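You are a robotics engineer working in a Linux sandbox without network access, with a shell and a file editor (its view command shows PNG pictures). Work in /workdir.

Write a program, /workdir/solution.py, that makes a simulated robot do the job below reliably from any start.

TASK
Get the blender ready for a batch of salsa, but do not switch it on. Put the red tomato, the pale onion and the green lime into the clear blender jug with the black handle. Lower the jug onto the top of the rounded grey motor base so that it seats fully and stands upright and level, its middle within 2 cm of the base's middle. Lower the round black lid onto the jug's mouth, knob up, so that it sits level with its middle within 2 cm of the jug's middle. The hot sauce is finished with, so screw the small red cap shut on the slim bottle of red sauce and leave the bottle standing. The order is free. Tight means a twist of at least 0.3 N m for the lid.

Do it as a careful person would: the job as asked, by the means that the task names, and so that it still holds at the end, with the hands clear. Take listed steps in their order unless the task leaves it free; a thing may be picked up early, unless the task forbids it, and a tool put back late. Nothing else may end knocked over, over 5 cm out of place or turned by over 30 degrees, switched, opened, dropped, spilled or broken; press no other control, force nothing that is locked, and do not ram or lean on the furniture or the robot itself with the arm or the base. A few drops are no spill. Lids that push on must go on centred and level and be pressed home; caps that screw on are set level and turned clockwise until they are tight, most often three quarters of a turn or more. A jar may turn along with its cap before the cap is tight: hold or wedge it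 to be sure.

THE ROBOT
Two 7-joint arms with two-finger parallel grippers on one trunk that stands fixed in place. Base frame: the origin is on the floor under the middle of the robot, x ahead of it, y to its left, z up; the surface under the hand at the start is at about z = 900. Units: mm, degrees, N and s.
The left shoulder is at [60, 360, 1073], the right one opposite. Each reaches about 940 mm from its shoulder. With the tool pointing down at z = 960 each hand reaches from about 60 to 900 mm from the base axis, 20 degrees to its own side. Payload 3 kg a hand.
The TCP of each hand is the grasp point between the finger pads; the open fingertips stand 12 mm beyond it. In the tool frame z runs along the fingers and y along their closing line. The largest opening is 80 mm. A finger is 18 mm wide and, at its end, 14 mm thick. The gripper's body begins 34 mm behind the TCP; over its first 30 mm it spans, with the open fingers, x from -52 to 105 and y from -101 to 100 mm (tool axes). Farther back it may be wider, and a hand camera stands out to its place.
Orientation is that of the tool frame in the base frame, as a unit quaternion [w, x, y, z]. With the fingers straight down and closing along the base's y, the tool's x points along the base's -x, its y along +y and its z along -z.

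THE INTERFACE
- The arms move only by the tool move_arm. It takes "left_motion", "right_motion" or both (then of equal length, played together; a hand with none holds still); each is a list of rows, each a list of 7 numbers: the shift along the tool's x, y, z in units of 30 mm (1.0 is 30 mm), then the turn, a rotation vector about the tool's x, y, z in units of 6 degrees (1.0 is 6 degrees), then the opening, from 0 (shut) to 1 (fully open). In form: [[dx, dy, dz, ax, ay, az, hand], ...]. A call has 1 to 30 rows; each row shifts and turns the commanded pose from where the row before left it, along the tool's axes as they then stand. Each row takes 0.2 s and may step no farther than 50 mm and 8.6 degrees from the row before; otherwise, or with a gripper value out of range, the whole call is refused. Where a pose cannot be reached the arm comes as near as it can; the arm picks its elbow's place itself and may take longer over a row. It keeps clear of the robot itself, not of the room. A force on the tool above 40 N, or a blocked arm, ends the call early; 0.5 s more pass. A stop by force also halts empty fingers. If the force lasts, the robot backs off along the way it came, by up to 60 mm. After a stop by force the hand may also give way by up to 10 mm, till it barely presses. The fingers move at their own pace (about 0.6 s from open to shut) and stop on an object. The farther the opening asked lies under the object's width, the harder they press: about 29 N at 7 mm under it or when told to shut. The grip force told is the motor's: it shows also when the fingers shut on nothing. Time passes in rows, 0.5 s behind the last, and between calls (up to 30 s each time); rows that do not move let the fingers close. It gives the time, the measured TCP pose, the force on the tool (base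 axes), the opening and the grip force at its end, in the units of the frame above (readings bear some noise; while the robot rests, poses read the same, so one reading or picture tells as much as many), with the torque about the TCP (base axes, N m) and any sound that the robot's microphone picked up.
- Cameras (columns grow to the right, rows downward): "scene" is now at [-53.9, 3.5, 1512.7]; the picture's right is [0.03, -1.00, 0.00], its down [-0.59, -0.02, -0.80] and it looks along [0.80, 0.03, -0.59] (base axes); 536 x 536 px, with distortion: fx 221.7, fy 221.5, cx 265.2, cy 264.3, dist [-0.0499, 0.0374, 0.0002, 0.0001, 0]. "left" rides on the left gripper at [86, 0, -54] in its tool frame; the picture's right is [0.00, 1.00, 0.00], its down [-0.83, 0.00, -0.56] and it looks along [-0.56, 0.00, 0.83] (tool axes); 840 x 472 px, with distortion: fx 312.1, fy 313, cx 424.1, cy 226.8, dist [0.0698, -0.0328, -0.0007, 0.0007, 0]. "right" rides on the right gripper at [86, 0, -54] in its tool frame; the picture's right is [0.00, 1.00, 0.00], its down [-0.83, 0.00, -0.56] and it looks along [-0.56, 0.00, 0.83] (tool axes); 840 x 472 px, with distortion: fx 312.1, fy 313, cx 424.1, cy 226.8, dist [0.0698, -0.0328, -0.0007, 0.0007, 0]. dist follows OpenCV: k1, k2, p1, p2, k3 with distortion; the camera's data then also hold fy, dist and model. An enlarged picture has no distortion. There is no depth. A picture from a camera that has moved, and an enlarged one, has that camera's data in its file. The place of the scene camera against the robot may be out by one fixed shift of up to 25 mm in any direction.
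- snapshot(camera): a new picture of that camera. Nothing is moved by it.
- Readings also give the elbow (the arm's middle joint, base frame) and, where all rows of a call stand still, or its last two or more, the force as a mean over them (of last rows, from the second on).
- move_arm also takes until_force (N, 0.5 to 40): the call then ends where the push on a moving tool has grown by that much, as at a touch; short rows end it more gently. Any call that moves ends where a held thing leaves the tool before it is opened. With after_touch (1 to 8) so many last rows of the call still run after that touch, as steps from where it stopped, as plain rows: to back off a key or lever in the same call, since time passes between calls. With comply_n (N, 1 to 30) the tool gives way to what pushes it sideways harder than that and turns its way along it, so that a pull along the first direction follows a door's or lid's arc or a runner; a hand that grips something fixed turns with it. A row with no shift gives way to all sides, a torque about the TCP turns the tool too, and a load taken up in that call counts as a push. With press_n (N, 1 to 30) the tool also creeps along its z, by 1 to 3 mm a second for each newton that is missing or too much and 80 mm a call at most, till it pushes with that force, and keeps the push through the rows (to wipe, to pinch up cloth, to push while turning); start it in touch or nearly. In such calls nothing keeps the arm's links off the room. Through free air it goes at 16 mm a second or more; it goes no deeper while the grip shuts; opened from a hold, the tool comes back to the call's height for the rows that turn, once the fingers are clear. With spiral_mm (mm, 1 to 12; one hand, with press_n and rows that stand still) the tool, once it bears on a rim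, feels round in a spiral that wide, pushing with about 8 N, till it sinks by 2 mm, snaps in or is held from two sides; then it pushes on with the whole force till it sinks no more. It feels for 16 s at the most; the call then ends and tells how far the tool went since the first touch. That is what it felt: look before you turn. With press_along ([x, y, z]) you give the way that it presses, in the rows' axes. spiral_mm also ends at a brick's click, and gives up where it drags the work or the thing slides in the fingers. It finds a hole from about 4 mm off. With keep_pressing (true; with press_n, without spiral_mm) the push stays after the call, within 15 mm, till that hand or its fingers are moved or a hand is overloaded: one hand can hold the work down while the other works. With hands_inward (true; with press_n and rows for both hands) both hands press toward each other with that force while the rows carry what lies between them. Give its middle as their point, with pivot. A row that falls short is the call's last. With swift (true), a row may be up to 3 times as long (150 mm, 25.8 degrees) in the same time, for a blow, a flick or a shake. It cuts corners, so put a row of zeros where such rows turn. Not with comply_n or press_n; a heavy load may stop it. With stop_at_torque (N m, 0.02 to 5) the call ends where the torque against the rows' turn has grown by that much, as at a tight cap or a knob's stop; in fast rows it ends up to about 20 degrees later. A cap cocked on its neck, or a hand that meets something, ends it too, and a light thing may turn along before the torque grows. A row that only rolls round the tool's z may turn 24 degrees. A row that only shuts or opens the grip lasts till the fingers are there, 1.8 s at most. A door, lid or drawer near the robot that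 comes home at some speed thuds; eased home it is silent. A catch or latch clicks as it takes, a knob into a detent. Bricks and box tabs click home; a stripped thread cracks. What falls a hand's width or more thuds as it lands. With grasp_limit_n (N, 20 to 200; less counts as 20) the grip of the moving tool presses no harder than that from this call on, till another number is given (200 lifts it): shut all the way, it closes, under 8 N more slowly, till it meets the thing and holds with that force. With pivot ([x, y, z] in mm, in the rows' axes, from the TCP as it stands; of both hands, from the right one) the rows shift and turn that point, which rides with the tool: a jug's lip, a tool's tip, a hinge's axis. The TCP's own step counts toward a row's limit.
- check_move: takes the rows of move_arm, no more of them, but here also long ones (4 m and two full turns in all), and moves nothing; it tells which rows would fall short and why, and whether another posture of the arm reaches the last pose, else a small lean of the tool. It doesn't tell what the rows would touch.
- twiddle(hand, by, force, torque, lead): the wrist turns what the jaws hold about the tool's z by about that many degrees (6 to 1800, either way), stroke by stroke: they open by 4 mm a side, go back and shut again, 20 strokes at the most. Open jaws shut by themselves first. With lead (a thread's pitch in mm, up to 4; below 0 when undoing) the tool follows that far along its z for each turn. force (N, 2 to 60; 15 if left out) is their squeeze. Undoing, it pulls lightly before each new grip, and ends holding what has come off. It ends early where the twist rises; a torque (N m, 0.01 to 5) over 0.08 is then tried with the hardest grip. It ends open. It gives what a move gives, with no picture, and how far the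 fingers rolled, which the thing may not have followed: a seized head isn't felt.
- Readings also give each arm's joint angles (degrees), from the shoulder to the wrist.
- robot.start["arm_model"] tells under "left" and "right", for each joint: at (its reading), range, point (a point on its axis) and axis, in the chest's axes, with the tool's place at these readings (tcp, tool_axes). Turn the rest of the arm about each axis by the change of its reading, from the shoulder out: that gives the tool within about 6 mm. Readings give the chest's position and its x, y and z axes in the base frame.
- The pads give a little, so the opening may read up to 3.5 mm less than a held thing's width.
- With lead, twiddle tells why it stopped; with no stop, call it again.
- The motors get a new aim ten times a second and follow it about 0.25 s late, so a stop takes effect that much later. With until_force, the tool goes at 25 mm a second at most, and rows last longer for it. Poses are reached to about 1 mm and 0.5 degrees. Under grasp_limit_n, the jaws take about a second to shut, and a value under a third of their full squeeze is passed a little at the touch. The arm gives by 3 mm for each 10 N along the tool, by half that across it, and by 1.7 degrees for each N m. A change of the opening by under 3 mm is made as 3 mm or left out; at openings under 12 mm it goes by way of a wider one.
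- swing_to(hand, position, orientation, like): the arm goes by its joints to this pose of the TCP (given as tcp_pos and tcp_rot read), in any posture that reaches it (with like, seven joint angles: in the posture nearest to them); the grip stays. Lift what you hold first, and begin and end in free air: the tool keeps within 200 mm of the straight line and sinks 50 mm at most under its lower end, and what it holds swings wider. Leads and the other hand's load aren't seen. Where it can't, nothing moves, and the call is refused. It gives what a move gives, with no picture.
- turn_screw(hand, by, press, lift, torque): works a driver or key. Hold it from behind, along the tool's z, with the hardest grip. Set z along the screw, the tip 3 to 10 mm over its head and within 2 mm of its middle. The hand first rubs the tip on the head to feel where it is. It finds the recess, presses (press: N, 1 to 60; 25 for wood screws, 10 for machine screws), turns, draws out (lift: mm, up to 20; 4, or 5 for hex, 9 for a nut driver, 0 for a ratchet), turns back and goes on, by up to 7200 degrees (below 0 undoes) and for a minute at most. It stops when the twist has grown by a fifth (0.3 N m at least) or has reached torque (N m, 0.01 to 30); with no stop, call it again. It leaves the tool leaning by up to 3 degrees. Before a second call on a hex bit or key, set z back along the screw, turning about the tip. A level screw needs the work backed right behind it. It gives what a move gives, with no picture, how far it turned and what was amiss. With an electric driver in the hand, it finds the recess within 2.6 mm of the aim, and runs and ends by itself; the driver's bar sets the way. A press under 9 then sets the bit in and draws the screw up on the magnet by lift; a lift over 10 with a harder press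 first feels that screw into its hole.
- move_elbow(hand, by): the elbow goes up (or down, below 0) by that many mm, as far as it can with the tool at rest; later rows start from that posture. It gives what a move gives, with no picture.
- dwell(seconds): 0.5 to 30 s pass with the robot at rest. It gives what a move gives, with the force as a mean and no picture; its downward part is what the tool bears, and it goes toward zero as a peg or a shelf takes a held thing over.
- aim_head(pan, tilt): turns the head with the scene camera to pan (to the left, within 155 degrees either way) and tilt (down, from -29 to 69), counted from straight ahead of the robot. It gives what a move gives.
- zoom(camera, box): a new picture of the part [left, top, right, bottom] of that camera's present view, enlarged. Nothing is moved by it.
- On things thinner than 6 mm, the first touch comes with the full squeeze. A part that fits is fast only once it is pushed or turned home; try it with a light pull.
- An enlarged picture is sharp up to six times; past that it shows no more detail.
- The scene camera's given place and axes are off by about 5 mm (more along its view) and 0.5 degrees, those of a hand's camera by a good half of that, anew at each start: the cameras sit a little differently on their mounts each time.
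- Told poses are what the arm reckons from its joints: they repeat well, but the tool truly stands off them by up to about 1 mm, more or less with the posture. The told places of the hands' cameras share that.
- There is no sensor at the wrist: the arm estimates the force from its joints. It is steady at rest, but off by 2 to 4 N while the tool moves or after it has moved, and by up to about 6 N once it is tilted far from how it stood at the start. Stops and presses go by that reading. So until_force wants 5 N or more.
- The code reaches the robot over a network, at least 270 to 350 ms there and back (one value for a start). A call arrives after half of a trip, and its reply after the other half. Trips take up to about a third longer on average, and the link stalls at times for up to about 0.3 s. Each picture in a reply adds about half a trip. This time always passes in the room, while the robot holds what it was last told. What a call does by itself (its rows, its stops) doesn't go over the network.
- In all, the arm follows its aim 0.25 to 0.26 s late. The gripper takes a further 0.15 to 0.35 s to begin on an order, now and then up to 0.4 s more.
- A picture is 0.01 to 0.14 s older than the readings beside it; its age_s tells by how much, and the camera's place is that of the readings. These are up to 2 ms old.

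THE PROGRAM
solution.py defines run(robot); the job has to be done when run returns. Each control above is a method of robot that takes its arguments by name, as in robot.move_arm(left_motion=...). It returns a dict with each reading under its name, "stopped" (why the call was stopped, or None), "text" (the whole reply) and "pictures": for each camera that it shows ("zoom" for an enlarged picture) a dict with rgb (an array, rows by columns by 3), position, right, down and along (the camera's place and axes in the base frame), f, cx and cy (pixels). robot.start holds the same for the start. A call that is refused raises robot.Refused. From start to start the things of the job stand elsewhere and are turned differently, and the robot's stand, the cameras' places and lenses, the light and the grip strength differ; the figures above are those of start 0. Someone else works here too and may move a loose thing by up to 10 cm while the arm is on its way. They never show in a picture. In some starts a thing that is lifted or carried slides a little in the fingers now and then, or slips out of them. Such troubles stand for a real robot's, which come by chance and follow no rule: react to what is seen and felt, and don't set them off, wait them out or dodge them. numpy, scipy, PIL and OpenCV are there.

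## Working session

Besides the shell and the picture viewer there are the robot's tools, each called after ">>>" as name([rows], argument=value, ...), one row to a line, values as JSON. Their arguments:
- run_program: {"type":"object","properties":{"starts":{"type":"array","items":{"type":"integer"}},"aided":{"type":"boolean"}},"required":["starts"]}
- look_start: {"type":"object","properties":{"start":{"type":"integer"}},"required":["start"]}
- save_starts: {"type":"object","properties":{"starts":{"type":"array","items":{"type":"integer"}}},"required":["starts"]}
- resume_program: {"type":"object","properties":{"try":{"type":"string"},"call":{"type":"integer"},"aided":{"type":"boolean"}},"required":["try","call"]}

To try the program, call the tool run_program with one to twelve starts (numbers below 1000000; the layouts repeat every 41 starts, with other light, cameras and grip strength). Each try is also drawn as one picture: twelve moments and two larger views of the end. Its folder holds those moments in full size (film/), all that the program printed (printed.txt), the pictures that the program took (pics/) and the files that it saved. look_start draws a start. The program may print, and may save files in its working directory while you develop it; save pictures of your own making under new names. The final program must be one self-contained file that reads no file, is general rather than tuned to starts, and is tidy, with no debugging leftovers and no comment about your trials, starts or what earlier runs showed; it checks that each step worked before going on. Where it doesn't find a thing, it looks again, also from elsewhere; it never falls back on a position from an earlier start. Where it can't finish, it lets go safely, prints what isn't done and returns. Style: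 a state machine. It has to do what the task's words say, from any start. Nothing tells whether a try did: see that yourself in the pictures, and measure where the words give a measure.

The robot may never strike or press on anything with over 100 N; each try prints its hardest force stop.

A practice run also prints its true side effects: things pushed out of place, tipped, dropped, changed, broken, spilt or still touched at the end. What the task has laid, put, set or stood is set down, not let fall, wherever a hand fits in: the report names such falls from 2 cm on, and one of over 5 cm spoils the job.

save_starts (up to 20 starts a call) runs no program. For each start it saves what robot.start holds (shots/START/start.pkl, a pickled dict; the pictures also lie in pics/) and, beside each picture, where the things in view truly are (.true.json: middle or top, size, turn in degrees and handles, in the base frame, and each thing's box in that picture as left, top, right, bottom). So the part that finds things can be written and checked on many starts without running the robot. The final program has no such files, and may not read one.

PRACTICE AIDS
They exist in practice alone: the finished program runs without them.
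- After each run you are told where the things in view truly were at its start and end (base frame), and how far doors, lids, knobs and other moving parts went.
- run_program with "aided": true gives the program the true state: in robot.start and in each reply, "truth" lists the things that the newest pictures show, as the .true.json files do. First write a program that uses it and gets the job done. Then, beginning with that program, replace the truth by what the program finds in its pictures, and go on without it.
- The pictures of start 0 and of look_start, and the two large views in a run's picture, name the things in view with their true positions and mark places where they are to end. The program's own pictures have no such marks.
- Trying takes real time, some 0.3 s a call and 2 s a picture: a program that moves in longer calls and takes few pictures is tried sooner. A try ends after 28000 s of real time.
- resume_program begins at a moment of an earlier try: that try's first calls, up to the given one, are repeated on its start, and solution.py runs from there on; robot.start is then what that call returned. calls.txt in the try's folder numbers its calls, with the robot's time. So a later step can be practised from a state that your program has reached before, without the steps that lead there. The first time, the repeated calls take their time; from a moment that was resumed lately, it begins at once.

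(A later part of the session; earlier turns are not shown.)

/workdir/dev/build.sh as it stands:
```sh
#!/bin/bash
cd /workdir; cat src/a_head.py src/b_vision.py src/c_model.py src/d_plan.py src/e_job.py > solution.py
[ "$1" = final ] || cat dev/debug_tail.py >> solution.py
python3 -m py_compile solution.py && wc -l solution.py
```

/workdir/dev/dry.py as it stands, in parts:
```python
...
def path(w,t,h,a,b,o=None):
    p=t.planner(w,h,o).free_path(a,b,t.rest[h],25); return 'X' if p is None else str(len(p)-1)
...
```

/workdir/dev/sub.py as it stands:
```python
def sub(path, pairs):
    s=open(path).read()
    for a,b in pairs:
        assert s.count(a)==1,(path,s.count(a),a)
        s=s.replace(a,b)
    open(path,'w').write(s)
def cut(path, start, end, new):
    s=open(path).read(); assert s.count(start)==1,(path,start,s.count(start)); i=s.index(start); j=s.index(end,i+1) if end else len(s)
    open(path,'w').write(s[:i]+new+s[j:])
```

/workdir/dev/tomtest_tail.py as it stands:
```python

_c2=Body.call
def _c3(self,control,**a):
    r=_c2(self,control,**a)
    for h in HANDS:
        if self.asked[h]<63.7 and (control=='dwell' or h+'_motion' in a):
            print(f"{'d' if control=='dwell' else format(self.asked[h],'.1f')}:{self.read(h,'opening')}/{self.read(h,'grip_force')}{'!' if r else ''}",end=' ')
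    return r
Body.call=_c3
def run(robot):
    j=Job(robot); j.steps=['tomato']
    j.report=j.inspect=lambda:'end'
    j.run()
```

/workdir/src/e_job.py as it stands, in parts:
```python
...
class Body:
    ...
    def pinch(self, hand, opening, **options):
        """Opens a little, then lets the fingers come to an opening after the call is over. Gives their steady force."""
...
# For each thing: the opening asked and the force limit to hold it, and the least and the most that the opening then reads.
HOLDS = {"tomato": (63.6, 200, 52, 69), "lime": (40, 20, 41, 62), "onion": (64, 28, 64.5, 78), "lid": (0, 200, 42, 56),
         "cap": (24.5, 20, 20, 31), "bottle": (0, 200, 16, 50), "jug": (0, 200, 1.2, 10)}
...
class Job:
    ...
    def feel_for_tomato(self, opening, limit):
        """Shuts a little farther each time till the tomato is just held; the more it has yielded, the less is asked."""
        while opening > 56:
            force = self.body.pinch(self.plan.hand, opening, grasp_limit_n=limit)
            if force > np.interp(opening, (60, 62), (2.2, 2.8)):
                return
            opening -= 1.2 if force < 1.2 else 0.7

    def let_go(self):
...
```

```bash
cd /workdir && python3 - <<'E'
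import sys; sys.path.insert(0,'dev')
from sub import sub
sub('src/e_job.py',[
('''        """Shuts a little farther each time till the tomato is just held; the more it has yielded, the less is asked."""
        while opening > 56:
            force = self.body.pinch(self.plan.hand, opening, grasp_limit_n=limit)
            if force > np.interp(opening, (60, 62), (2.2, 2.8)):
                return
            opening -= 1.2 if force < 1.2 else 0.7
''',
'''        """Pinches the tomato at its own width till the jaws settle into a light hold: asked for more, they may crush it."""
        for touch in np.linspace(1.1, 2.8, 30):
            force = self.body.pinch(self.plan.hand, opening, grasp_limit_n=limit)
            if 2.3 < force < 7 or opening < 56:
                return
            opening -= np.clip((touch - force) / 1.4, -0.4, 0.8)
'''),
('"tomato": (63.6, 200, 52, 69)','"tomato": (64.4, 200, 52, 69)')])
E
sed -i 's/self.asked\[h\]<63.7/self.asked[h]<65.5/' dev/tomtest_tail.py
dev/build.sh && cat dev/tomtest_tail.py >> solution.py && python3 -m py_compile solution.py
```

```text
1764 solution.py
```

>>> run_program(starts=[9,3019,3024,40,31,6,0,3017,3025,3053], aided=true)

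```text
start 9: the program ran to its end; ended at 102 s after 39 calls; force stops 0; side effects: none; picture: runs/077_start9/film.png
truly, at the start (base frame, mm): tomato middle [520.0, -314.0, 925.0], turned 90.0 degrees; blender jug middle [681.0, 138.0, 1003.0], turned -90.0 degrees; onion middle [429.0, -55.0, 939.0], turned -81.0 degrees; lime middle [446.0, -176.0, 923.0], turned -168.0 degrees; blender middle [615.0, -158.0, 975.0], turned -74.0 degrees; blender lid middle [525.0, 137.0, 919.0], turned 1.0 degrees; hot sauce bottle middle [597.0, -316.0, 991.0], turned 61.0 degrees; microwave time dial middle [433.0, 311.0, 1057.0], turned to 0.0 degrees (shut 0.0, open 330.0); blender drive middle [615.0, -158.0, 1046.0], turned to -0.0 degrees (shut 0.0, open 180.0); blender speed dial middle [526.0, -184.0, 985.0], turned to 0.0 degrees (shut 0.0, open 120.0); microwave start button middle [442.0, 289.0, 949.0], slid to -0.0 (shut 0.0, open 2.0)
truly, at the end (base frame, mm): tomato middle [663.0, 150.0, 962.0], turned -13.0 degrees; blender jug middle [681.0, 138.0, 1003.0], turned -90.0 degrees; onion middle [429.0, -55.0, 939.0], turned -81.0 degrees; lime middle [446.0, -176.0, 923.0], turned -168.0 degrees; blender middle [615.0, -158.0, 975.0], turned -74.0 degrees; blender lid middle [525.0, 137.0, 919.0], turned 1.0 degrees; hot sauce bottle middle [597.0, -316.0, 991.0], turned 61.0 degrees; microwave time dial middle [433.0, 311.0, 1057.0], turned to 0.0 degrees (shut 0.0, open 330.0); microwave door middle [458.0, 556.0, 1051.0], turned to 0.0 degrees (shut 0.0, open 100.0)
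truly, parts that move: microwave time dial turns from 0 (shut) to 330 (open) degrees: 0 at the start, 0 to 0 on the way, 0 at the end; blender drive turns from 0 (shut) to 180 (open) degrees: -0 at the start, -0 to -0 on the way, -0 at the end; blender speed dial turns from 0 (shut) to 120 (open) degrees: 0 at the start, 0 to 0 on the way, 0 at the end; microwave start button slides from 0 (shut) to 2 (open) mm: -0 at the start, -0 to -0 on the way, -0 at the end; microwave door turns from 0 (shut) to 100 (open) degrees: 0 at the start, 0 to 0 on the way, 0 at the end; microwave stop button slides from 0 (shut) to 2 (open) mm: -0 at the start, -0 to -0 on the way, -0 at the end; microwave turntable turns from 0 (shut) to 90 (open) degrees: 0 at the start, 0 to 0 on the way, 0 at the end
64.4:69.0/0.0 64.4:64.4/0.8 d:64.4/0.6 d:64.4/0.3 d:64.4/0.9 64.0:69.4/0.0 64.0:62.8/2.9 d:62.8/2.7 d:62.8/3.2 d:62.8/2.7 64.0:62.8/2.9 64.0:62.8/2.9 64.0:62.8/3.0 64.0:62.8/3.3 64.0:62.8/2.6

start 3019: the program ran to its end; ended at 137 s after 71 calls; force stops 0; side effects: none; picture: runs/077_start3019/film.png
truly, at the start (base frame, mm): tomato middle [478.0, -226.0, 925.0], turned 6.0 degrees; blender jug middle [753.0, 193.0, 1003.0], turned -90.0 degrees; onion middle [605.0, 28.0, 939.0], turned 170.0 degrees; lime middle [505.0, -66.0, 923.0], turned -64.0 degrees; blender middle [779.0, -40.0, 975.0], turned 23.0 degrees; blender lid middle [516.0, 216.0, 919.0], turned 102.0 degrees; hot sauce bottle middle [623.0, -214.0, 991.0], turned -180.0 degrees; microwave time dial middle [483.0, 362.0, 1057.0], turned to 0.0 degrees (shut 0.0, open 330.0)
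truly, at the end (base frame, mm): tomato middle [757.0, 204.0, 956.0], turned 101.0 degrees; blender jug middle [753.0, 193.0, 1003.0], turned -90.0 degrees; onion middle [605.0, 28.0, 939.0], turned 170.0 degrees; lime middle [505.0, -66.0, 923.0], turned -64.0 degrees; blender middle [779.0, -40.0, 975.0], turned 23.0 degrees; blender lid middle [516.0, 216.0, 919.0], turned 102.0 degrees; hot sauce bottle middle [623.0, -214.0, 991.0], turned -180.0 degrees; microwave time dial middle [483.0, 362.0, 1057.0], turned to 0.0 degrees (shut 0.0, open 330.0)
truly, parts that move: microwave time dial turns from 0 (shut) to 330 (open) degrees: 0 at the start, 0 to 0 on the way, 0 at the end; blender drive turns from 0 (shut) to 180 (open) degrees: -0 at the start, -0 to -0 on the way, -0 at the end; microwave start button slides from 0 (shut) to 2 (open) mm: -0 at the start, -0 to -0 on the way, -0 at the end; microwave stop button slides from 0 (shut) to 2 (open) mm: -0 at the start, -0 to -0 on the way, -0 at the end; blender speed dial turns from 0 (shut) to 120 (open) degrees: 0 at the start, 0 to 0 on the way, 0 at the end; microwave turntable turns from 0 (shut) to 90 (open) degrees: 0 at the start, 0 to 0 on the way, 0 at the end
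64.4:69.1/0.0 64.4:64.3/0.6 d:64.3/0.4 d:64.3/0.9 d:64.3/1.5 64.3:69.4/0.1 64.3:64.3/0.0 d:64.5/0.6 d:64.5/0.5 d:64.5/0.9 63.9:68.3/0.2 63.9:64.0/1.6 d:63.7/1.3 d:63.7/0.7 d:63.7/1.4 63.9:68.9/0.1 63.9:64.3/0.7 d:64.0/0.9 d:64.0/0.6 d:64.0/1.0 63.6:68.0/0.1 63.6:64.0/0.2 d:59.7/13.5 d:64.0/1.0 d:64.0/1.1 63.5:68.9/0.1 63.5:59.4/14.2! d:63.2/5.5 d:63.7/1.0 d:63.7/1.3 63.4:68.6/0.0 63.4:63.2/1.1 d:63.7/1.7 d:63.7/1.6 d:63.5/1.8 63.6:68.6/0.0 63.6:63.7/0.6 d:64.0/0.5 d:64.0/0.6 d:64.0/0.5 62.9:68.0/0.0 62.9:62.6/2.8! d:62.6/2.7 d:62.6/2.4 d:62.6/2.8 62.9:62.6/3.0 62.9:62.6/2.8 62.9:62.6/2.1 62.9:62.6/2.4 62.9:62.6/3.0

start 3024: the program ran to its end; ended at 107 s after 49 calls; force stops 0; side effects: none; picture: runs/077_start3024/film.png
truly, at the start (base frame, mm): tomato middle [541.0, -239.0, 925.0], turned -180.0 degrees; blender jug middle [825.0, 81.0, 1003.0], turned -90.0 degrees; onion middle [436.0, 54.0, 939.0], turned 7.0 degrees; lime middle [593.0, 42.0, 923.0], turned -174.0 degrees; blender middle [620.0, -90.0, 975.0], turned -90.0 degrees; blender lid middle [441.0, 214.0, 919.0], turned -110.0 degrees; hot sauce bottle middle [398.0, -133.0, 991.0], turned 105.0 degrees; microwave time dial middle [433.0, 362.0, 1057.0], turned to 0.0 degrees (shut 0.0, open 330.0); blender drive middle [620.0, -90.0, 1046.0], turned to -0.0 degrees (shut 0.0, open 180.0); blender speed dial middle [527.0, -90.0, 985.0], turned to 0.0 degrees (shut 0.0, open 120.0)
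truly, at the end (base frame, mm): tomato middle [834.0, 128.0, 962.0], turned -54.0 degrees; blender jug middle [825.0, 81.0, 1003.0], turned -90.0 degrees; onion middle [436.0, 54.0, 939.0], turned 7.0 degrees; lime middle [593.0, 42.0, 923.0], turned -174.0 degrees; blender middle [620.0, -90.0, 975.0], turned -90.0 degrees; blender lid middle [441.0, 214.0, 919.0], turned -110.0 degrees; hot sauce bottle middle [398.0, -133.0, 991.0], turned 105.0 degrees; microwave time dial middle [433.0, 362.0, 1057.0], turned to 0.0 degrees (shut 0.0, open 330.0)
truly, parts that move: microwave time dial turns from 0 (shut) to 330 (open) degrees: 0 at the start, 0 to 0 on the way, 0 at the end; blender drive turns from 0 (shut) to 180 (open) degrees: -0 at the start, -0 to -0 on the way, -0 at the end; blender speed dial turns from 0 (shut) to 120 (open) degrees: 0 at the start, 0 to 0 on the way, 0 at the end
64.4:69.1/0.0 64.4:64.3/0.4 d:64.3/1.1 d:64.3/0.9 d:64.3/0.9 64.3:69.3/0.1 64.3:64.5/0.9 d:64.5/0.4 d:64.5/1.1 d:64.5/0.6 63.9:68.5/0.1 63.9:63.8/0.7 d:63.8/1.0 d:63.8/1.7 d:63.8/1.3 63.9:68.9/0.1 63.9:64.3/1.0 d:64.3/1.1 d:64.3/0.5 d:64.3/1.1 63.8:69.3/0.0 63.8:63.0/3.4 d:62.8/2.8 d:62.8/2.9 d:62.8/2.7 63.8:62.8/3.0 63.8:62.8/2.6 63.8:62.8/2.8 63.8:62.8/2.1 63.8:62.8/2.8

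start 40: the program ran to its end; ended at 105 s after 38 calls; force stops 0; side effects: none; picture: runs/077_start40/film.png
truly, at the start (base frame, mm): tomato middle [481.0, -210.0, 925.0], turned 44.0 degrees; blender jug middle [660.0, 241.0, 1003.0], turned -90.0 degrees; onion middle [490.0, 80.0, 939.0], turned -90.0 degrees; lime middle [488.0, -71.0, 923.0], turned 13.0 degrees; blender middle [638.0, -37.0, 975.0], turned -80.0 degrees; blender lid middle [496.0, 204.0, 919.0], turned -180.0 degrees; hot sauce bottle middle [624.0, -222.0, 991.0], turned -33.0 degrees; blender drive middle [638.0, -37.0, 1046.0], turned to -0.0 degrees (shut 0.0, open 180.0); microwave time dial middle [483.0, 412.0, 1057.0], turned to 0.0 degrees (shut 0.0, open 330.0); blender speed dial middle [547.0, -53.0, 985.0], turned to 0.0 degrees (shut 0.0, open 120.0)
truly, at the end (base frame, mm): tomato middle [667.0, 255.0, 956.0], turned 143.0 degrees; blender jug middle [660.0, 241.0, 1003.0], turned -90.0 degrees; onion middle [490.0, 80.0, 939.0], turned -90.0 degrees; lime middle [488.0, -71.0, 923.0], turned 13.0 degrees; blender middle [638.0, -37.0, 975.0], turned -80.0 degrees; blender lid middle [496.0, 204.0, 919.0], turned -180.0 degrees; hot sauce bottle middle [624.0, -222.0, 991.0], turned -33.0 degrees; microwave time dial middle [483.0, 412.0, 1057.0], turned to 0.0 degrees (shut 0.0, open 330.0)
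truly, parts that move: blender drive turns from 0 (shut) to 180 (open) degrees: -0 at the start, -0 to -0 on the way, -0 at the end; microwave time dial turns from 0 (shut) to 330 (open) degrees: 0 at the start, 0 to 0 on the way, 0 at the end; blender speed dial turns from 0 (shut) to 120 (open) degrees: 0 at the start, 0 to 0 on the way, 0 at the end; microwave start button slides from 0 (shut) to 2 (open) mm: -0 at the start, -0 to -0 on the way, -0 at the end; microwave stop button slides from 0 (shut) to 2 (open) mm: -0 at the start, -0 to -0 on the way, -0 at the end; microwave door turns from 0 (shut) to 100 (open) degrees: 0 at the start, 0 to 0 on the way, 0 at the end; microwave turntable turns from 0 (shut) to 90 (open) degrees: 0 at the start, 0 to 0 on the way, 0 at the end
64.4:69.0/0.0 64.4:64.4/0.7 d:64.4/0.8 d:64.4/0.6 d:64.4/0.5 64.0:69.3/0.1 64.0:63.0/3.1 d:62.7/2.7 d:62.7/2.8 d:62.7/2.6 64.0:62.7/3.1 64.0:62.7/2.9 64.0:62.7/2.7 64.0:62.7/3.0 64.0:62.7/3.0

start 31: the program ran to its end; ended at 103 s after 38 calls; force stops 0; side effects: none; picture: runs/077_start31/film.png
truly, at the start (base frame, mm): tomato middle [541.0, -239.0, 925.0], turned -180.0 degrees; blender jug middle [825.0, 81.0, 1003.0], turned -90.0 degrees; onion middle [436.0, 54.0, 939.0], turned 7.0 degrees; lime middle [593.0, 42.0, 923.0], turned -174.0 degrees; blender middle [620.0, -90.0, 975.0], turned -90.0 degrees; blender lid middle [441.0, 214.0, 919.0], turned -110.0 degrees; hot sauce bottle middle [398.0, -133.0, 991.0], turned 105.0 degrees; blender drive middle [620.0, -90.0, 1046.0], turned to -0.0 degrees (shut 0.0, open 180.0); blender speed dial middle [527.0, -90.0, 985.0], turned to 0.0 degrees (shut 0.0, open 120.0); microwave time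 dial middle [433.0, 362.0, 1057.0], turned to 0.0 degrees (shut 0.0, open 330.0)
truly, at the end (base frame, mm): tomato middle [847.0, 102.0, 963.0], turned -35.0 degrees; blender jug middle [825.0, 81.0, 1003.0], turned -90.0 degrees; onion middle [436.0, 54.0, 939.0], turned 7.0 degrees; lime middle [593.0, 42.0, 923.0], turned -174.0 degrees; blender middle [620.0, -90.0, 975.0], turned -90.0 degrees; blender lid middle [441.0, 214.0, 919.0], turned -110.0 degrees; hot sauce bottle middle [398.0, -133.0, 991.0], turned 105.0 degrees; microwave time dial middle [433.0, 362.0, 1057.0], turned to 0.0 degrees (shut 0.0, open 330.0)
truly, parts that move: blender drive turns from 0 (shut) to 180 (open) degrees: -0 at the start, -0 to -0 on the way, -0 at the end; blender speed dial turns from 0 (shut) to 120 (open) degrees: 0 at the start, 0 to 0 on the way, 0 at the end; microwave time dial turns from 0 (shut) to 330 (open) degrees: 0 at the start, 0 to 0 on the way, 0 at the end
64.4:69.0/0.0 64.4:64.2/0.7 d:64.2/0.2 d:64.2/0.9 d:64.2/0.3 63.8:69.2/0.1 63.8:62.8/2.6 d:62.5/3.0 d:62.5/2.6 d:62.5/2.6 63.8:62.5/3.0 63.8:62.5/2.7 63.8:62.5/3.0 63.8:62.5/2.6 63.8:62.5/2.7

start 6: the program ran to its end; ended at 149 s after 74 calls; force stops 0; side effects: none; picture: runs/077_start6/film.png
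truly, at the start (base frame, mm): tomato middle [449.0, -232.0, 925.0], turned -123.0 degrees; blender jug middle [746.0, 134.0, 1003.0], turned -90.0 degrees; onion middle [522.0, -3.0, 939.0], turned -179.0 degrees; lime middle [566.0, -140.0, 923.0], turned 123.0 degrees; blender middle [754.0, -132.0, 975.0], turned -169.0 degrees; blender lid middle [460.0, 150.0, 919.0], turned 35.0 degrees; hot sauce bottle middle [557.0, -285.0, 991.0], turned 133.0 degrees; microwave time dial middle [433.0, 311.0, 1057.0], turned to 0.0 degrees (shut 0.0, open 330.0); microwave start button middle [442.0, 289.0, 949.0], slid to -0.0 (shut 0.0, open 2.0); blender drive middle [754.0, -132.0, 1046.0], turned to -0.0 degrees (shut 0.0, open 180.0); microwave stop button middle [442.0, 333.0, 949.0], slid to -0.0 (shut 0.0, open 2.0)
truly, at the end (base frame, mm): tomato middle [760.0, 157.0, 958.0], turned -67.0 degrees; blender jug middle [746.0, 134.0, 1003.0], turned -90.0 degrees; onion middle [522.0, -3.0, 939.0], turned -179.0 degrees; lime middle [566.0, -140.0, 923.0], turned 123.0 degrees; blender middle [754.0, -132.0, 975.0], turned -169.0 degrees; blender lid middle [460.0, 150.0, 919.0], turned 35.0 degrees; hot sauce bottle middle [557.0, -285.0, 991.0], turned 133.0 degrees; microwave time dial middle [433.0, 311.0, 1057.0], turned to 0.0 degrees (shut 0.0, open 330.0); microwave door middle [458.0, 556.0, 1051.0], turned to 0.0 degrees (shut 0.0, open 100.0)
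truly, parts that move: microwave time dial turns from 0 (shut) to 330 (open) degrees: 0 at the start, 0 to 0 on the way, 0 at the end; microwave start button slides from 0 (shut) to 2 (open) mm: -0 at the start, -0 to -0 on the way, -0 at the end; blender drive turns from 0 (shut) to 180 (open) degrees: -0 at the start, -0 to -0 on the way, -0 at the end; microwave stop button slides from 0 (shut) to 2 (open) mm: -0 at the start, -0 to -0 on the way, -0 at the end; microwave door turns from 0 (shut) to 100 (open) degrees: 0 at the start, 0 to 0 on the way, 0 at the end; blender speed dial turns from 0 (shut) to 120 (open) degrees: 0 at the start, 0 to 0 on the way, 0 at the end; microwave turntable turns from 0 (shut) to 90 (open) degrees: 0 at the start, 0 to 0 on the way, 0 at the end
64.4:69.0/0.1 64.4:64.2/1.6 d:64.2/0.8 d:64.2/0.1 d:64.2/0.8 64.2:69.2/0.0 64.2:64.4/0.6 d:64.4/0.7 d:64.4/0.4 d:64.4/0.9 63.9:68.3/0.0 63.9:63.7/1.2 d:63.7/1.2 d:63.7/1.4 d:63.7/1.1 63.8:68.8/0.0 63.8:64.2/1.2 d:63.9/1.1 d:63.9/0.8 d:63.9/0.8 63.5:68.1/0.1 63.5:63.5/1.2! d:63.5/1.6 d:63.5/1.8 d:63.5/1.3 63.7:68.5/0.1 63.7:63.9/1.1 d:63.7/1.3 d:63.7/1.3 d:63.7/1.0 63.6:68.8/0.2 63.6:62.1/5.8 d:64.6/0.2 d:64.2/1.1 d:63.9/1.4 63.4:68.1/0.1 63.4:63.5/1.2 d:63.5/1.9 d:63.5/1.0 d:63.5/1.3 63.2:68.5/0.1 63.2:61.4/5.0 d:61.4/5.2 d:61.4/5.2 d:61.4/5.3 63.2:61.4/5.5 63.2:61.4/5.4 63.2:61.4/5.1 63.2:61.4/5.2 63.2:61.4/4.8

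start 0: the program ran to its end; ended at 126 s after 60 calls; force stops 0; side effects: none; picture: runs/077_start0/film.png
truly, at the start (base frame, mm): tomato middle [522.0, -209.0, 925.0], turned 128.0 degrees; blender jug middle [663.0, 152.0, 1003.0], turned -90.0 degrees; onion middle [499.0, 9.0, 939.0], turned -109.0 degrees; lime middle [491.0, -109.0, 923.0], turned -28.0 degrees; blender middle [706.0, -102.0, 975.0], turned -101.0 degrees; blender lid middle [495.0, 204.0, 919.0], turned 97.0 degrees; hot sauce bottle middle [815.0, -246.0, 991.0], turned 56.0 degrees; microwave time dial middle [483.0, 362.0, 1057.0], turned to 0.0 degrees (shut 0.0, open 330.0)
truly, at the end (base frame, mm): tomato middle [657.0, 179.0, 957.0], turned 130.0 degrees; blender jug middle [663.0, 152.0, 1003.0], turned -90.0 degrees; onion middle [499.0, 9.0, 939.0], turned -109.0 degrees; lime middle [491.0, -109.0, 923.0], turned -28.0 degrees; blender middle [706.0, -102.0, 975.0], turned -101.0 degrees; blender lid middle [495.0, 204.0, 919.0], turned 97.0 degrees; hot sauce bottle middle [815.0, -246.0, 991.0], turned 56.0 degrees; microwave time dial middle [483.0, 362.0, 1057.0], turned to 0.0 degrees (shut 0.0, open 330.0)
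truly, parts that move: microwave time dial turns from 0 (shut) to 330 (open) degrees: 0 at the start, 0 to 0 on the way, 0 at the end; blender drive turns from 0 (shut) to 180 (open) degrees: -0 at the start, -0 to -0 on the way, -0 at the end; blender speed dial turns from 0 (shut) to 120 (open) degrees: 0 at the start, 0 to 0 on the way, 0 at the end; microwave start button slides from 0 (shut) to 2 (open) mm: -0 at the start, -0 to -0 on the way, -0 at the end; microwave stop button slides from 0 (shut) to 2 (open) mm: -0 at the start, -0 to -0 on the way, -0 at the end; microwave door turns from 0 (shut) to 100 (open) degrees: 0 at the start, 0 to 0 on the way, 0 at the end
64.4:68.8/0.1 64.4:64.4/0.9 d:64.4/0.3 d:64.4/0.9 d:64.4/0.8 64.2:69.2/0.0 64.2:64.4/0.7 d:64.4/0.1 d:64.4/0.5 d:64.4/0.6 63.7:68.5/0.0 63.7:63.6/1.5 d:63.6/1.4 d:63.6/1.2 d:63.6/1.7 63.8:68.8/0.0 63.8:64.0/0.7 d:64.0/0.8 d:64.0/0.8 d:64.0/0.8 63.5:68.1/0.1 63.5:63.6/1.2 d:63.6/1.4 d:63.6/2.0 d:63.6/1.6 63.7:68.5/0.1 63.7:64.0/0.6 d:64.0/1.2 d:64.0/1.2 d:64.0/0.8 63.6:68.8/0.1 63.6:62.5/3.1 d:62.5/3.3 d:62.5/2.6 d:62.5/3.1 63.6:62.5/2.5 63.6:62.5/1.9 63.6:62.5/2.7 63.6:62.5/2.7 63.6:62.5/2.8

start 3017: the program ran to its end; ended at 121 s after 51 calls; force stops 0; side effects: none; picture: runs/077_start3017/film.png
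truly, at the start (base frame, mm): tomato middle [325.0, -25.0, 925.0], turned 106.0 degrees; blender jug middle [724.0, 269.0, 1003.0], turned -90.0 degrees; onion middle [340.0, 180.0, 939.0], turned -90.0 degrees; lime middle [309.0, -122.0, 923.0], turned -134.0 degrees; blender middle [540.0, 72.0, 975.0], turned -77.0 degrees; blender lid middle [505.0, 268.0, 919.0], turned -177.0 degrees; hot sauce bottle middle [402.0, -126.0, 991.0], turned 53.0 degrees; microwave time dial middle [333.0, 511.0, 1057.0], turned to 0.0 degrees (shut 0.0, open 330.0); blender drive middle [540.0, 72.0, 1046.0], turned to -0.0 degrees (shut 0.0, open 180.0); blender speed dial middle [450.0, 51.0, 985.0], turned to 0.0 degrees (shut 0.0, open 120.0); microwave start button middle [342.0, 489.0, 949.0], slid to -0.0 (shut 0.0, open 2.0)
truly, at the end (base frame, mm): tomato middle [728.0, 276.0, 955.0], turned 91.0 degrees; blender jug middle [724.0, 269.0, 1003.0], turned -90.0 degrees; onion middle [340.0, 180.0, 939.0], turned -90.0 degrees; lime middle [309.0, -122.0, 923.0], turned -134.0 degrees; blender middle [540.0, 72.0, 975.0], turned -77.0 degrees; blender lid middle [505.0, 268.0, 919.0], turned -177.0 degrees; hot sauce bottle middle [402.0, -126.0, 991.0], turned 53.0 degrees; microwave time dial middle [333.0, 511.0, 1057.0], turned to 0.0 degrees (shut 0.0, open 330.0)
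truly, parts that move: microwave time dial turns from 0 (shut) to 330 (open) degrees: 0 at the start, 0 to 0 on the way, 0 at the end; blender drive turns from 0 (shut) to 180 (open) degrees: -0 at the start, -0 to -0 on the way, -0 at the end; blender speed dial turns from 0 (shut) to 120 (open) degrees: 0 at the start, 0 to 0 on the way, 0 at the end; microwave start button slides from 0 (shut) to 2 (open) mm: -0 at the start, -0 to -0 on the way, -0 at the end; right steel cupboard sliding door slides from 0 (shut) to 440 (open) mm: 0 at the start, 0 to 0 on the way, 0 at the end; microwave stop button slides from 0 (shut) to 2 (open) mm: -0 at the start, -0 to -0 on the way, -0 at the end
64.4:69.0/0.0 64.4:64.2/0.4 d:64.2/0.8 d:64.2/0.3 d:64.2/0.7 64.1:69.1/0.0 64.1:64.3/0.2 d:64.3/0.1 d:64.3/1.1 d:64.3/0.2 63.4:68.2/0.1 63.4:63.6/1.6 d:63.6/1.3 d:63.6/1.6 d:63.6/0.8 63.5:68.5/0.1 63.5:62.2/3.5 d:62.2/3.6 d:62.2/3.4 d:62.2/2.8 63.5:62.2/3.6 63.5:62.2/3.8 63.5:62.2/3.8 63.5:62.2/3.6 63.5:62.2/3.4

start 3025: the program ran to its end; ended at 117 s after 52 calls; force stops 0; side effects: none; picture: runs/077_start3025/film.png
truly, at the start (base frame, mm): tomato middle [490.0, 231.0, 925.0], turned 158.0 degrees; blender jug middle [550.0, 638.0, 1003.0], turned -45.0 degrees; onion middle [360.0, 373.0, 939.0], turned -85.0 degrees; lime middle [506.0, 424.0, 923.0], turned -32.0 degrees; blender middle [767.0, 503.0, 975.0], turned 125.0 degrees; blender lid middle [363.0, 581.0, 919.0], turned -141.0 degrees; hot sauce bottle middle [403.0, 267.0, 991.0], turned 77.0 degrees; right wall cupboard door middle [510.0, 617.0, 1799.0], turned to 0.0 degrees (shut 0.0, open 108.0)
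truly, at the end (base frame, mm): tomato middle [531.0, 635.0, 955.0], turned 113.0 degrees; blender jug middle [550.0, 638.0, 1003.0], turned -45.0 degrees; onion middle [360.0, 373.0, 939.0], turned -85.0 degrees; lime middle [506.0, 424.0, 923.0], turned -32.0 degrees; blender middle [767.0, 503.0, 975.0], turned 125.0 degrees; blender lid middle [363.0, 581.0, 919.0], turned -141.0 degrees; hot sauce bottle middle [403.0, 267.0, 991.0], turned 77.0 degrees
truly, parts that move: right wall cupboard door turns from 0 (shut) to 108 (open) degrees: 0 at the start, 0 to 0 on the way, 0 at the end; blender drive turns from 0 (shut) to 180 (open) degrees: -0 at the start, -0 to -0 on the way, -0 at the end; microwave start button slides from 0 (shut) to 2 (open) mm: -0 at the start, -0 to -0 on the way, -0 at the end; blender speed dial turns from 0 (shut) to 120 (open) degrees: 0 at the start, 0 to 0 on the way, 0 at the end
64.4:69.1/0.0 64.4:64.5/2.0 d:64.5/1.1 d:64.5/1.7 d:64.5/2.1 64.8:69.4/0.1 64.8:64.8/0.8! d:64.8/1.2 d:64.8/1.3 d:64.8/1.3 64.9:69.8/0.1 64.9:65.1/0.5 d:65.1/1.0 d:65.1/0.9 d:65.1/1.2 64.7:70.1/0.0 64.7:63.5/3.2 d:63.5/3.2 d:63.5/2.8 d:63.5/3.5 64.7:63.5/3.2 64.7:63.5/3.6 64.7:63.5/3.4 64.7:63.5/3.2 64.7:63.5/3.3

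start 3053: the program ran to its end; ended at 102 s after 41 calls; force stops 0; side effects: none; picture: runs/077_start3053/film.png
truly, at the start (base frame, mm): tomato middle [458.0, -147.0, 925.0], turned -17.0 degrees; blender jug middle [760.0, 195.0, 1003.0], turned -90.0 degrees; onion middle [571.0, -19.0, 939.0], turned -156.0 degrees; lime middle [456.0, -8.0, 923.0], turned -126.0 degrees; blender middle [810.0, -36.0, 975.0], turned 176.0 degrees; blender lid middle [482.0, 231.0, 919.0], turned 94.0 degrees; hot sauce bottle middle [599.0, -169.0, 991.0], turned 57.0 degrees; microwave time dial middle [483.0, 411.0, 1057.0], turned to 0.0 degrees (shut 0.0, open 330.0); microwave start button middle [492.0, 389.0, 949.0], slid to -0.0 (shut 0.0, open 2.0); microwave stop button middle [492.0, 433.0, 949.0], slid to -0.0 (shut 0.0, open 2.0); microwave door middle [508.0, 656.0, 1051.0], turned to 0.0 degrees (shut 0.0, open 100.0)
truly, at the end (base frame, mm): tomato middle [777.0, 210.0, 955.0], turned 20.0 degrees; blender jug middle [760.0, 195.0, 1003.0], turned -90.0 degrees; onion middle [571.0, -19.0, 939.0], turned -156.0 degrees; lime middle [456.0, -8.0, 923.0], turned -126.0 degrees; blender middle [810.0, -36.0, 975.0], turned 176.0 degrees; blender lid middle [482.0, 231.0, 919.0], turned 94.0 degrees; hot sauce bottle middle [599.0, -169.0, 991.0], turned 57.0 degrees; microwave time dial middle [483.0, 411.0, 1057.0], turned to 0.0 degrees (shut 0.0, open 330.0)
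truly, parts that move: microwave time dial turns from 0 (shut) to 330 (open) degrees: 0 at the start, 0 to 0 on the way, 0 at the end; microwave start button slides from 0 (shut) to 2 (open) mm: -0 at the start, -0 to -0 on the way, -0 at the end; microwave stop button slides from 0 (shut) to 2 (open) mm: -0 at the start, -0 to -0 on the way, -0 at the end; microwave door turns from 0 (shut) to 100 (open) degrees: 0 at the start, 0 to 0 on the way, 0 at the end; blender drive turns from 0 (shut) to 180 (open) degrees: -0 at the start, -0 to -0 on the way, -0 at the end; blender speed dial turns from 0 (shut) to 120 (open) degrees: 0 at the start, 0 to 0 on the way, 0 at the end
64.4:69.0/0.1 64.4:64.2/0.7 d:64.2/0.8 d:64.2/1.0 d:64.2/1.1 64.3:69.3/0.0 64.3:64.6/1.0 d:64.4/1.1 d:64.4/0.9 d:64.4/0.8 64.1:69.5/0.1 64.1:62.9/2.8 d:62.9/2.4 d:62.9/2.8 d:62.9/3.4 64.1:62.9/3.4 64.1:62.9/3.0 64.1:62.9/3.6 64.1:62.9/2.7 64.1:62.9/3.1
```

```bash
cd /workdir && cp dev/final_v5.py solution.py
```

```text
(no output)
```

```bash
cd /workdir && dev/build.sh final && python3 -m py_compile solution.py && cp solution.py dev/final_v6.py && diff dev/final_v5.py dev/final_v6.py; awk 'length>130' solution.py | wc -l
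```

```text
1691 solution.py
1107a1108,1119
>     def pinch(self, hand, opening, **options):
>         """Opens a little, then lets the fingers come to an opening after the call is over. Gives their steady force."""
>         self.asked[hand] = opening
>         wider, motion = (opening + 5) / 80, hand + "_motion"
>         self.call("move_arm", **{motion: [[0, 0, -0.01, 0, 0, 0, wider], [0, 0, 0, 0, 0, 0, wider]]}, **options)
>         self.call("move_arm", **{motion: [[0, 0, 0.01, 0, 0, 0, opening / 80]]})
>         forces = []
>         for _ in range(3):
>             self.call("dwell", seconds=0.5)
>             forces.append(self.read(hand, "grip_force"))
>         return np.median(forces)
> 
1153c1165
< HOLDS = {"tomato": (63.6, 200, 52, 69), "lime": (40, 20, 41, 62), "onion": (64, 28, 64.5, 78), "lid": (0, 200, 42, 56),
---
> HOLDS = {"tomato": (64.4, 200, 52, 69), "lime": (40, 20, 41, 62), "onion": (64, 28, 64.5, 78), "lid": (0, 200, 42, 56),
1245,1246c1257,1258
<         plan, body = self.plan, self.body
<         body.grip(plan.hand, HOLDS[plan.name][0], grasp_limit_n=HOLDS[plan.name][1])
---
>         plan = self.plan
>         opening, limit = HOLDS[plan.name][:2]
1248c1260,1262
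<             self.feel_for_tomato()
---
>             self.feel_for_tomato(opening, limit)
>         else:
>             self.body.grip(plan.hand, opening, grasp_limit_n=limit)
1591,1599c1605,1609
<     def feel_for_tomato(self):
<         """Shuts a little farther each time till the tomato is just held; the more it has yielded, the less is asked."""
<         hand, body = self.plan.hand, self.body
<         while body.asked[hand] > 56:
<             first = body.read(hand, "grip_force")
<             body.grip(hand, body.asked[hand])
<             force = (first + body.read(hand, "grip_force")) / 2
<             enough = np.interp(body.asked[hand], (60, 62), (2.2, 2.8))
<             if enough < force < 7:
---
>     def feel_for_tomato(self, opening, limit):
>         """Pinches the tomato at its own width till the jaws settle into a light hold: asked for more, they may crush it."""
>         for touch in np.linspace(1.1, 2.8, 30):
>             force = self.body.pinch(self.plan.hand, opening, grasp_limit_n=limit)
>             if 2.3 < force < 7 or opening < 56:
1601,1604c1611
<             reached = np.clip(body.read(hand, "opening") - 0.5, body.asked[hand] - 1, body.asked[hand])
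<             opening = reached - (1 if force < 1.2 else 0.6)
<             body.grip(hand, opening + 5)
<             body.grip(hand, opening)
---
>             opening -= np.clip((touch - force) / 1.4, -0.4, 0.8)
0
```

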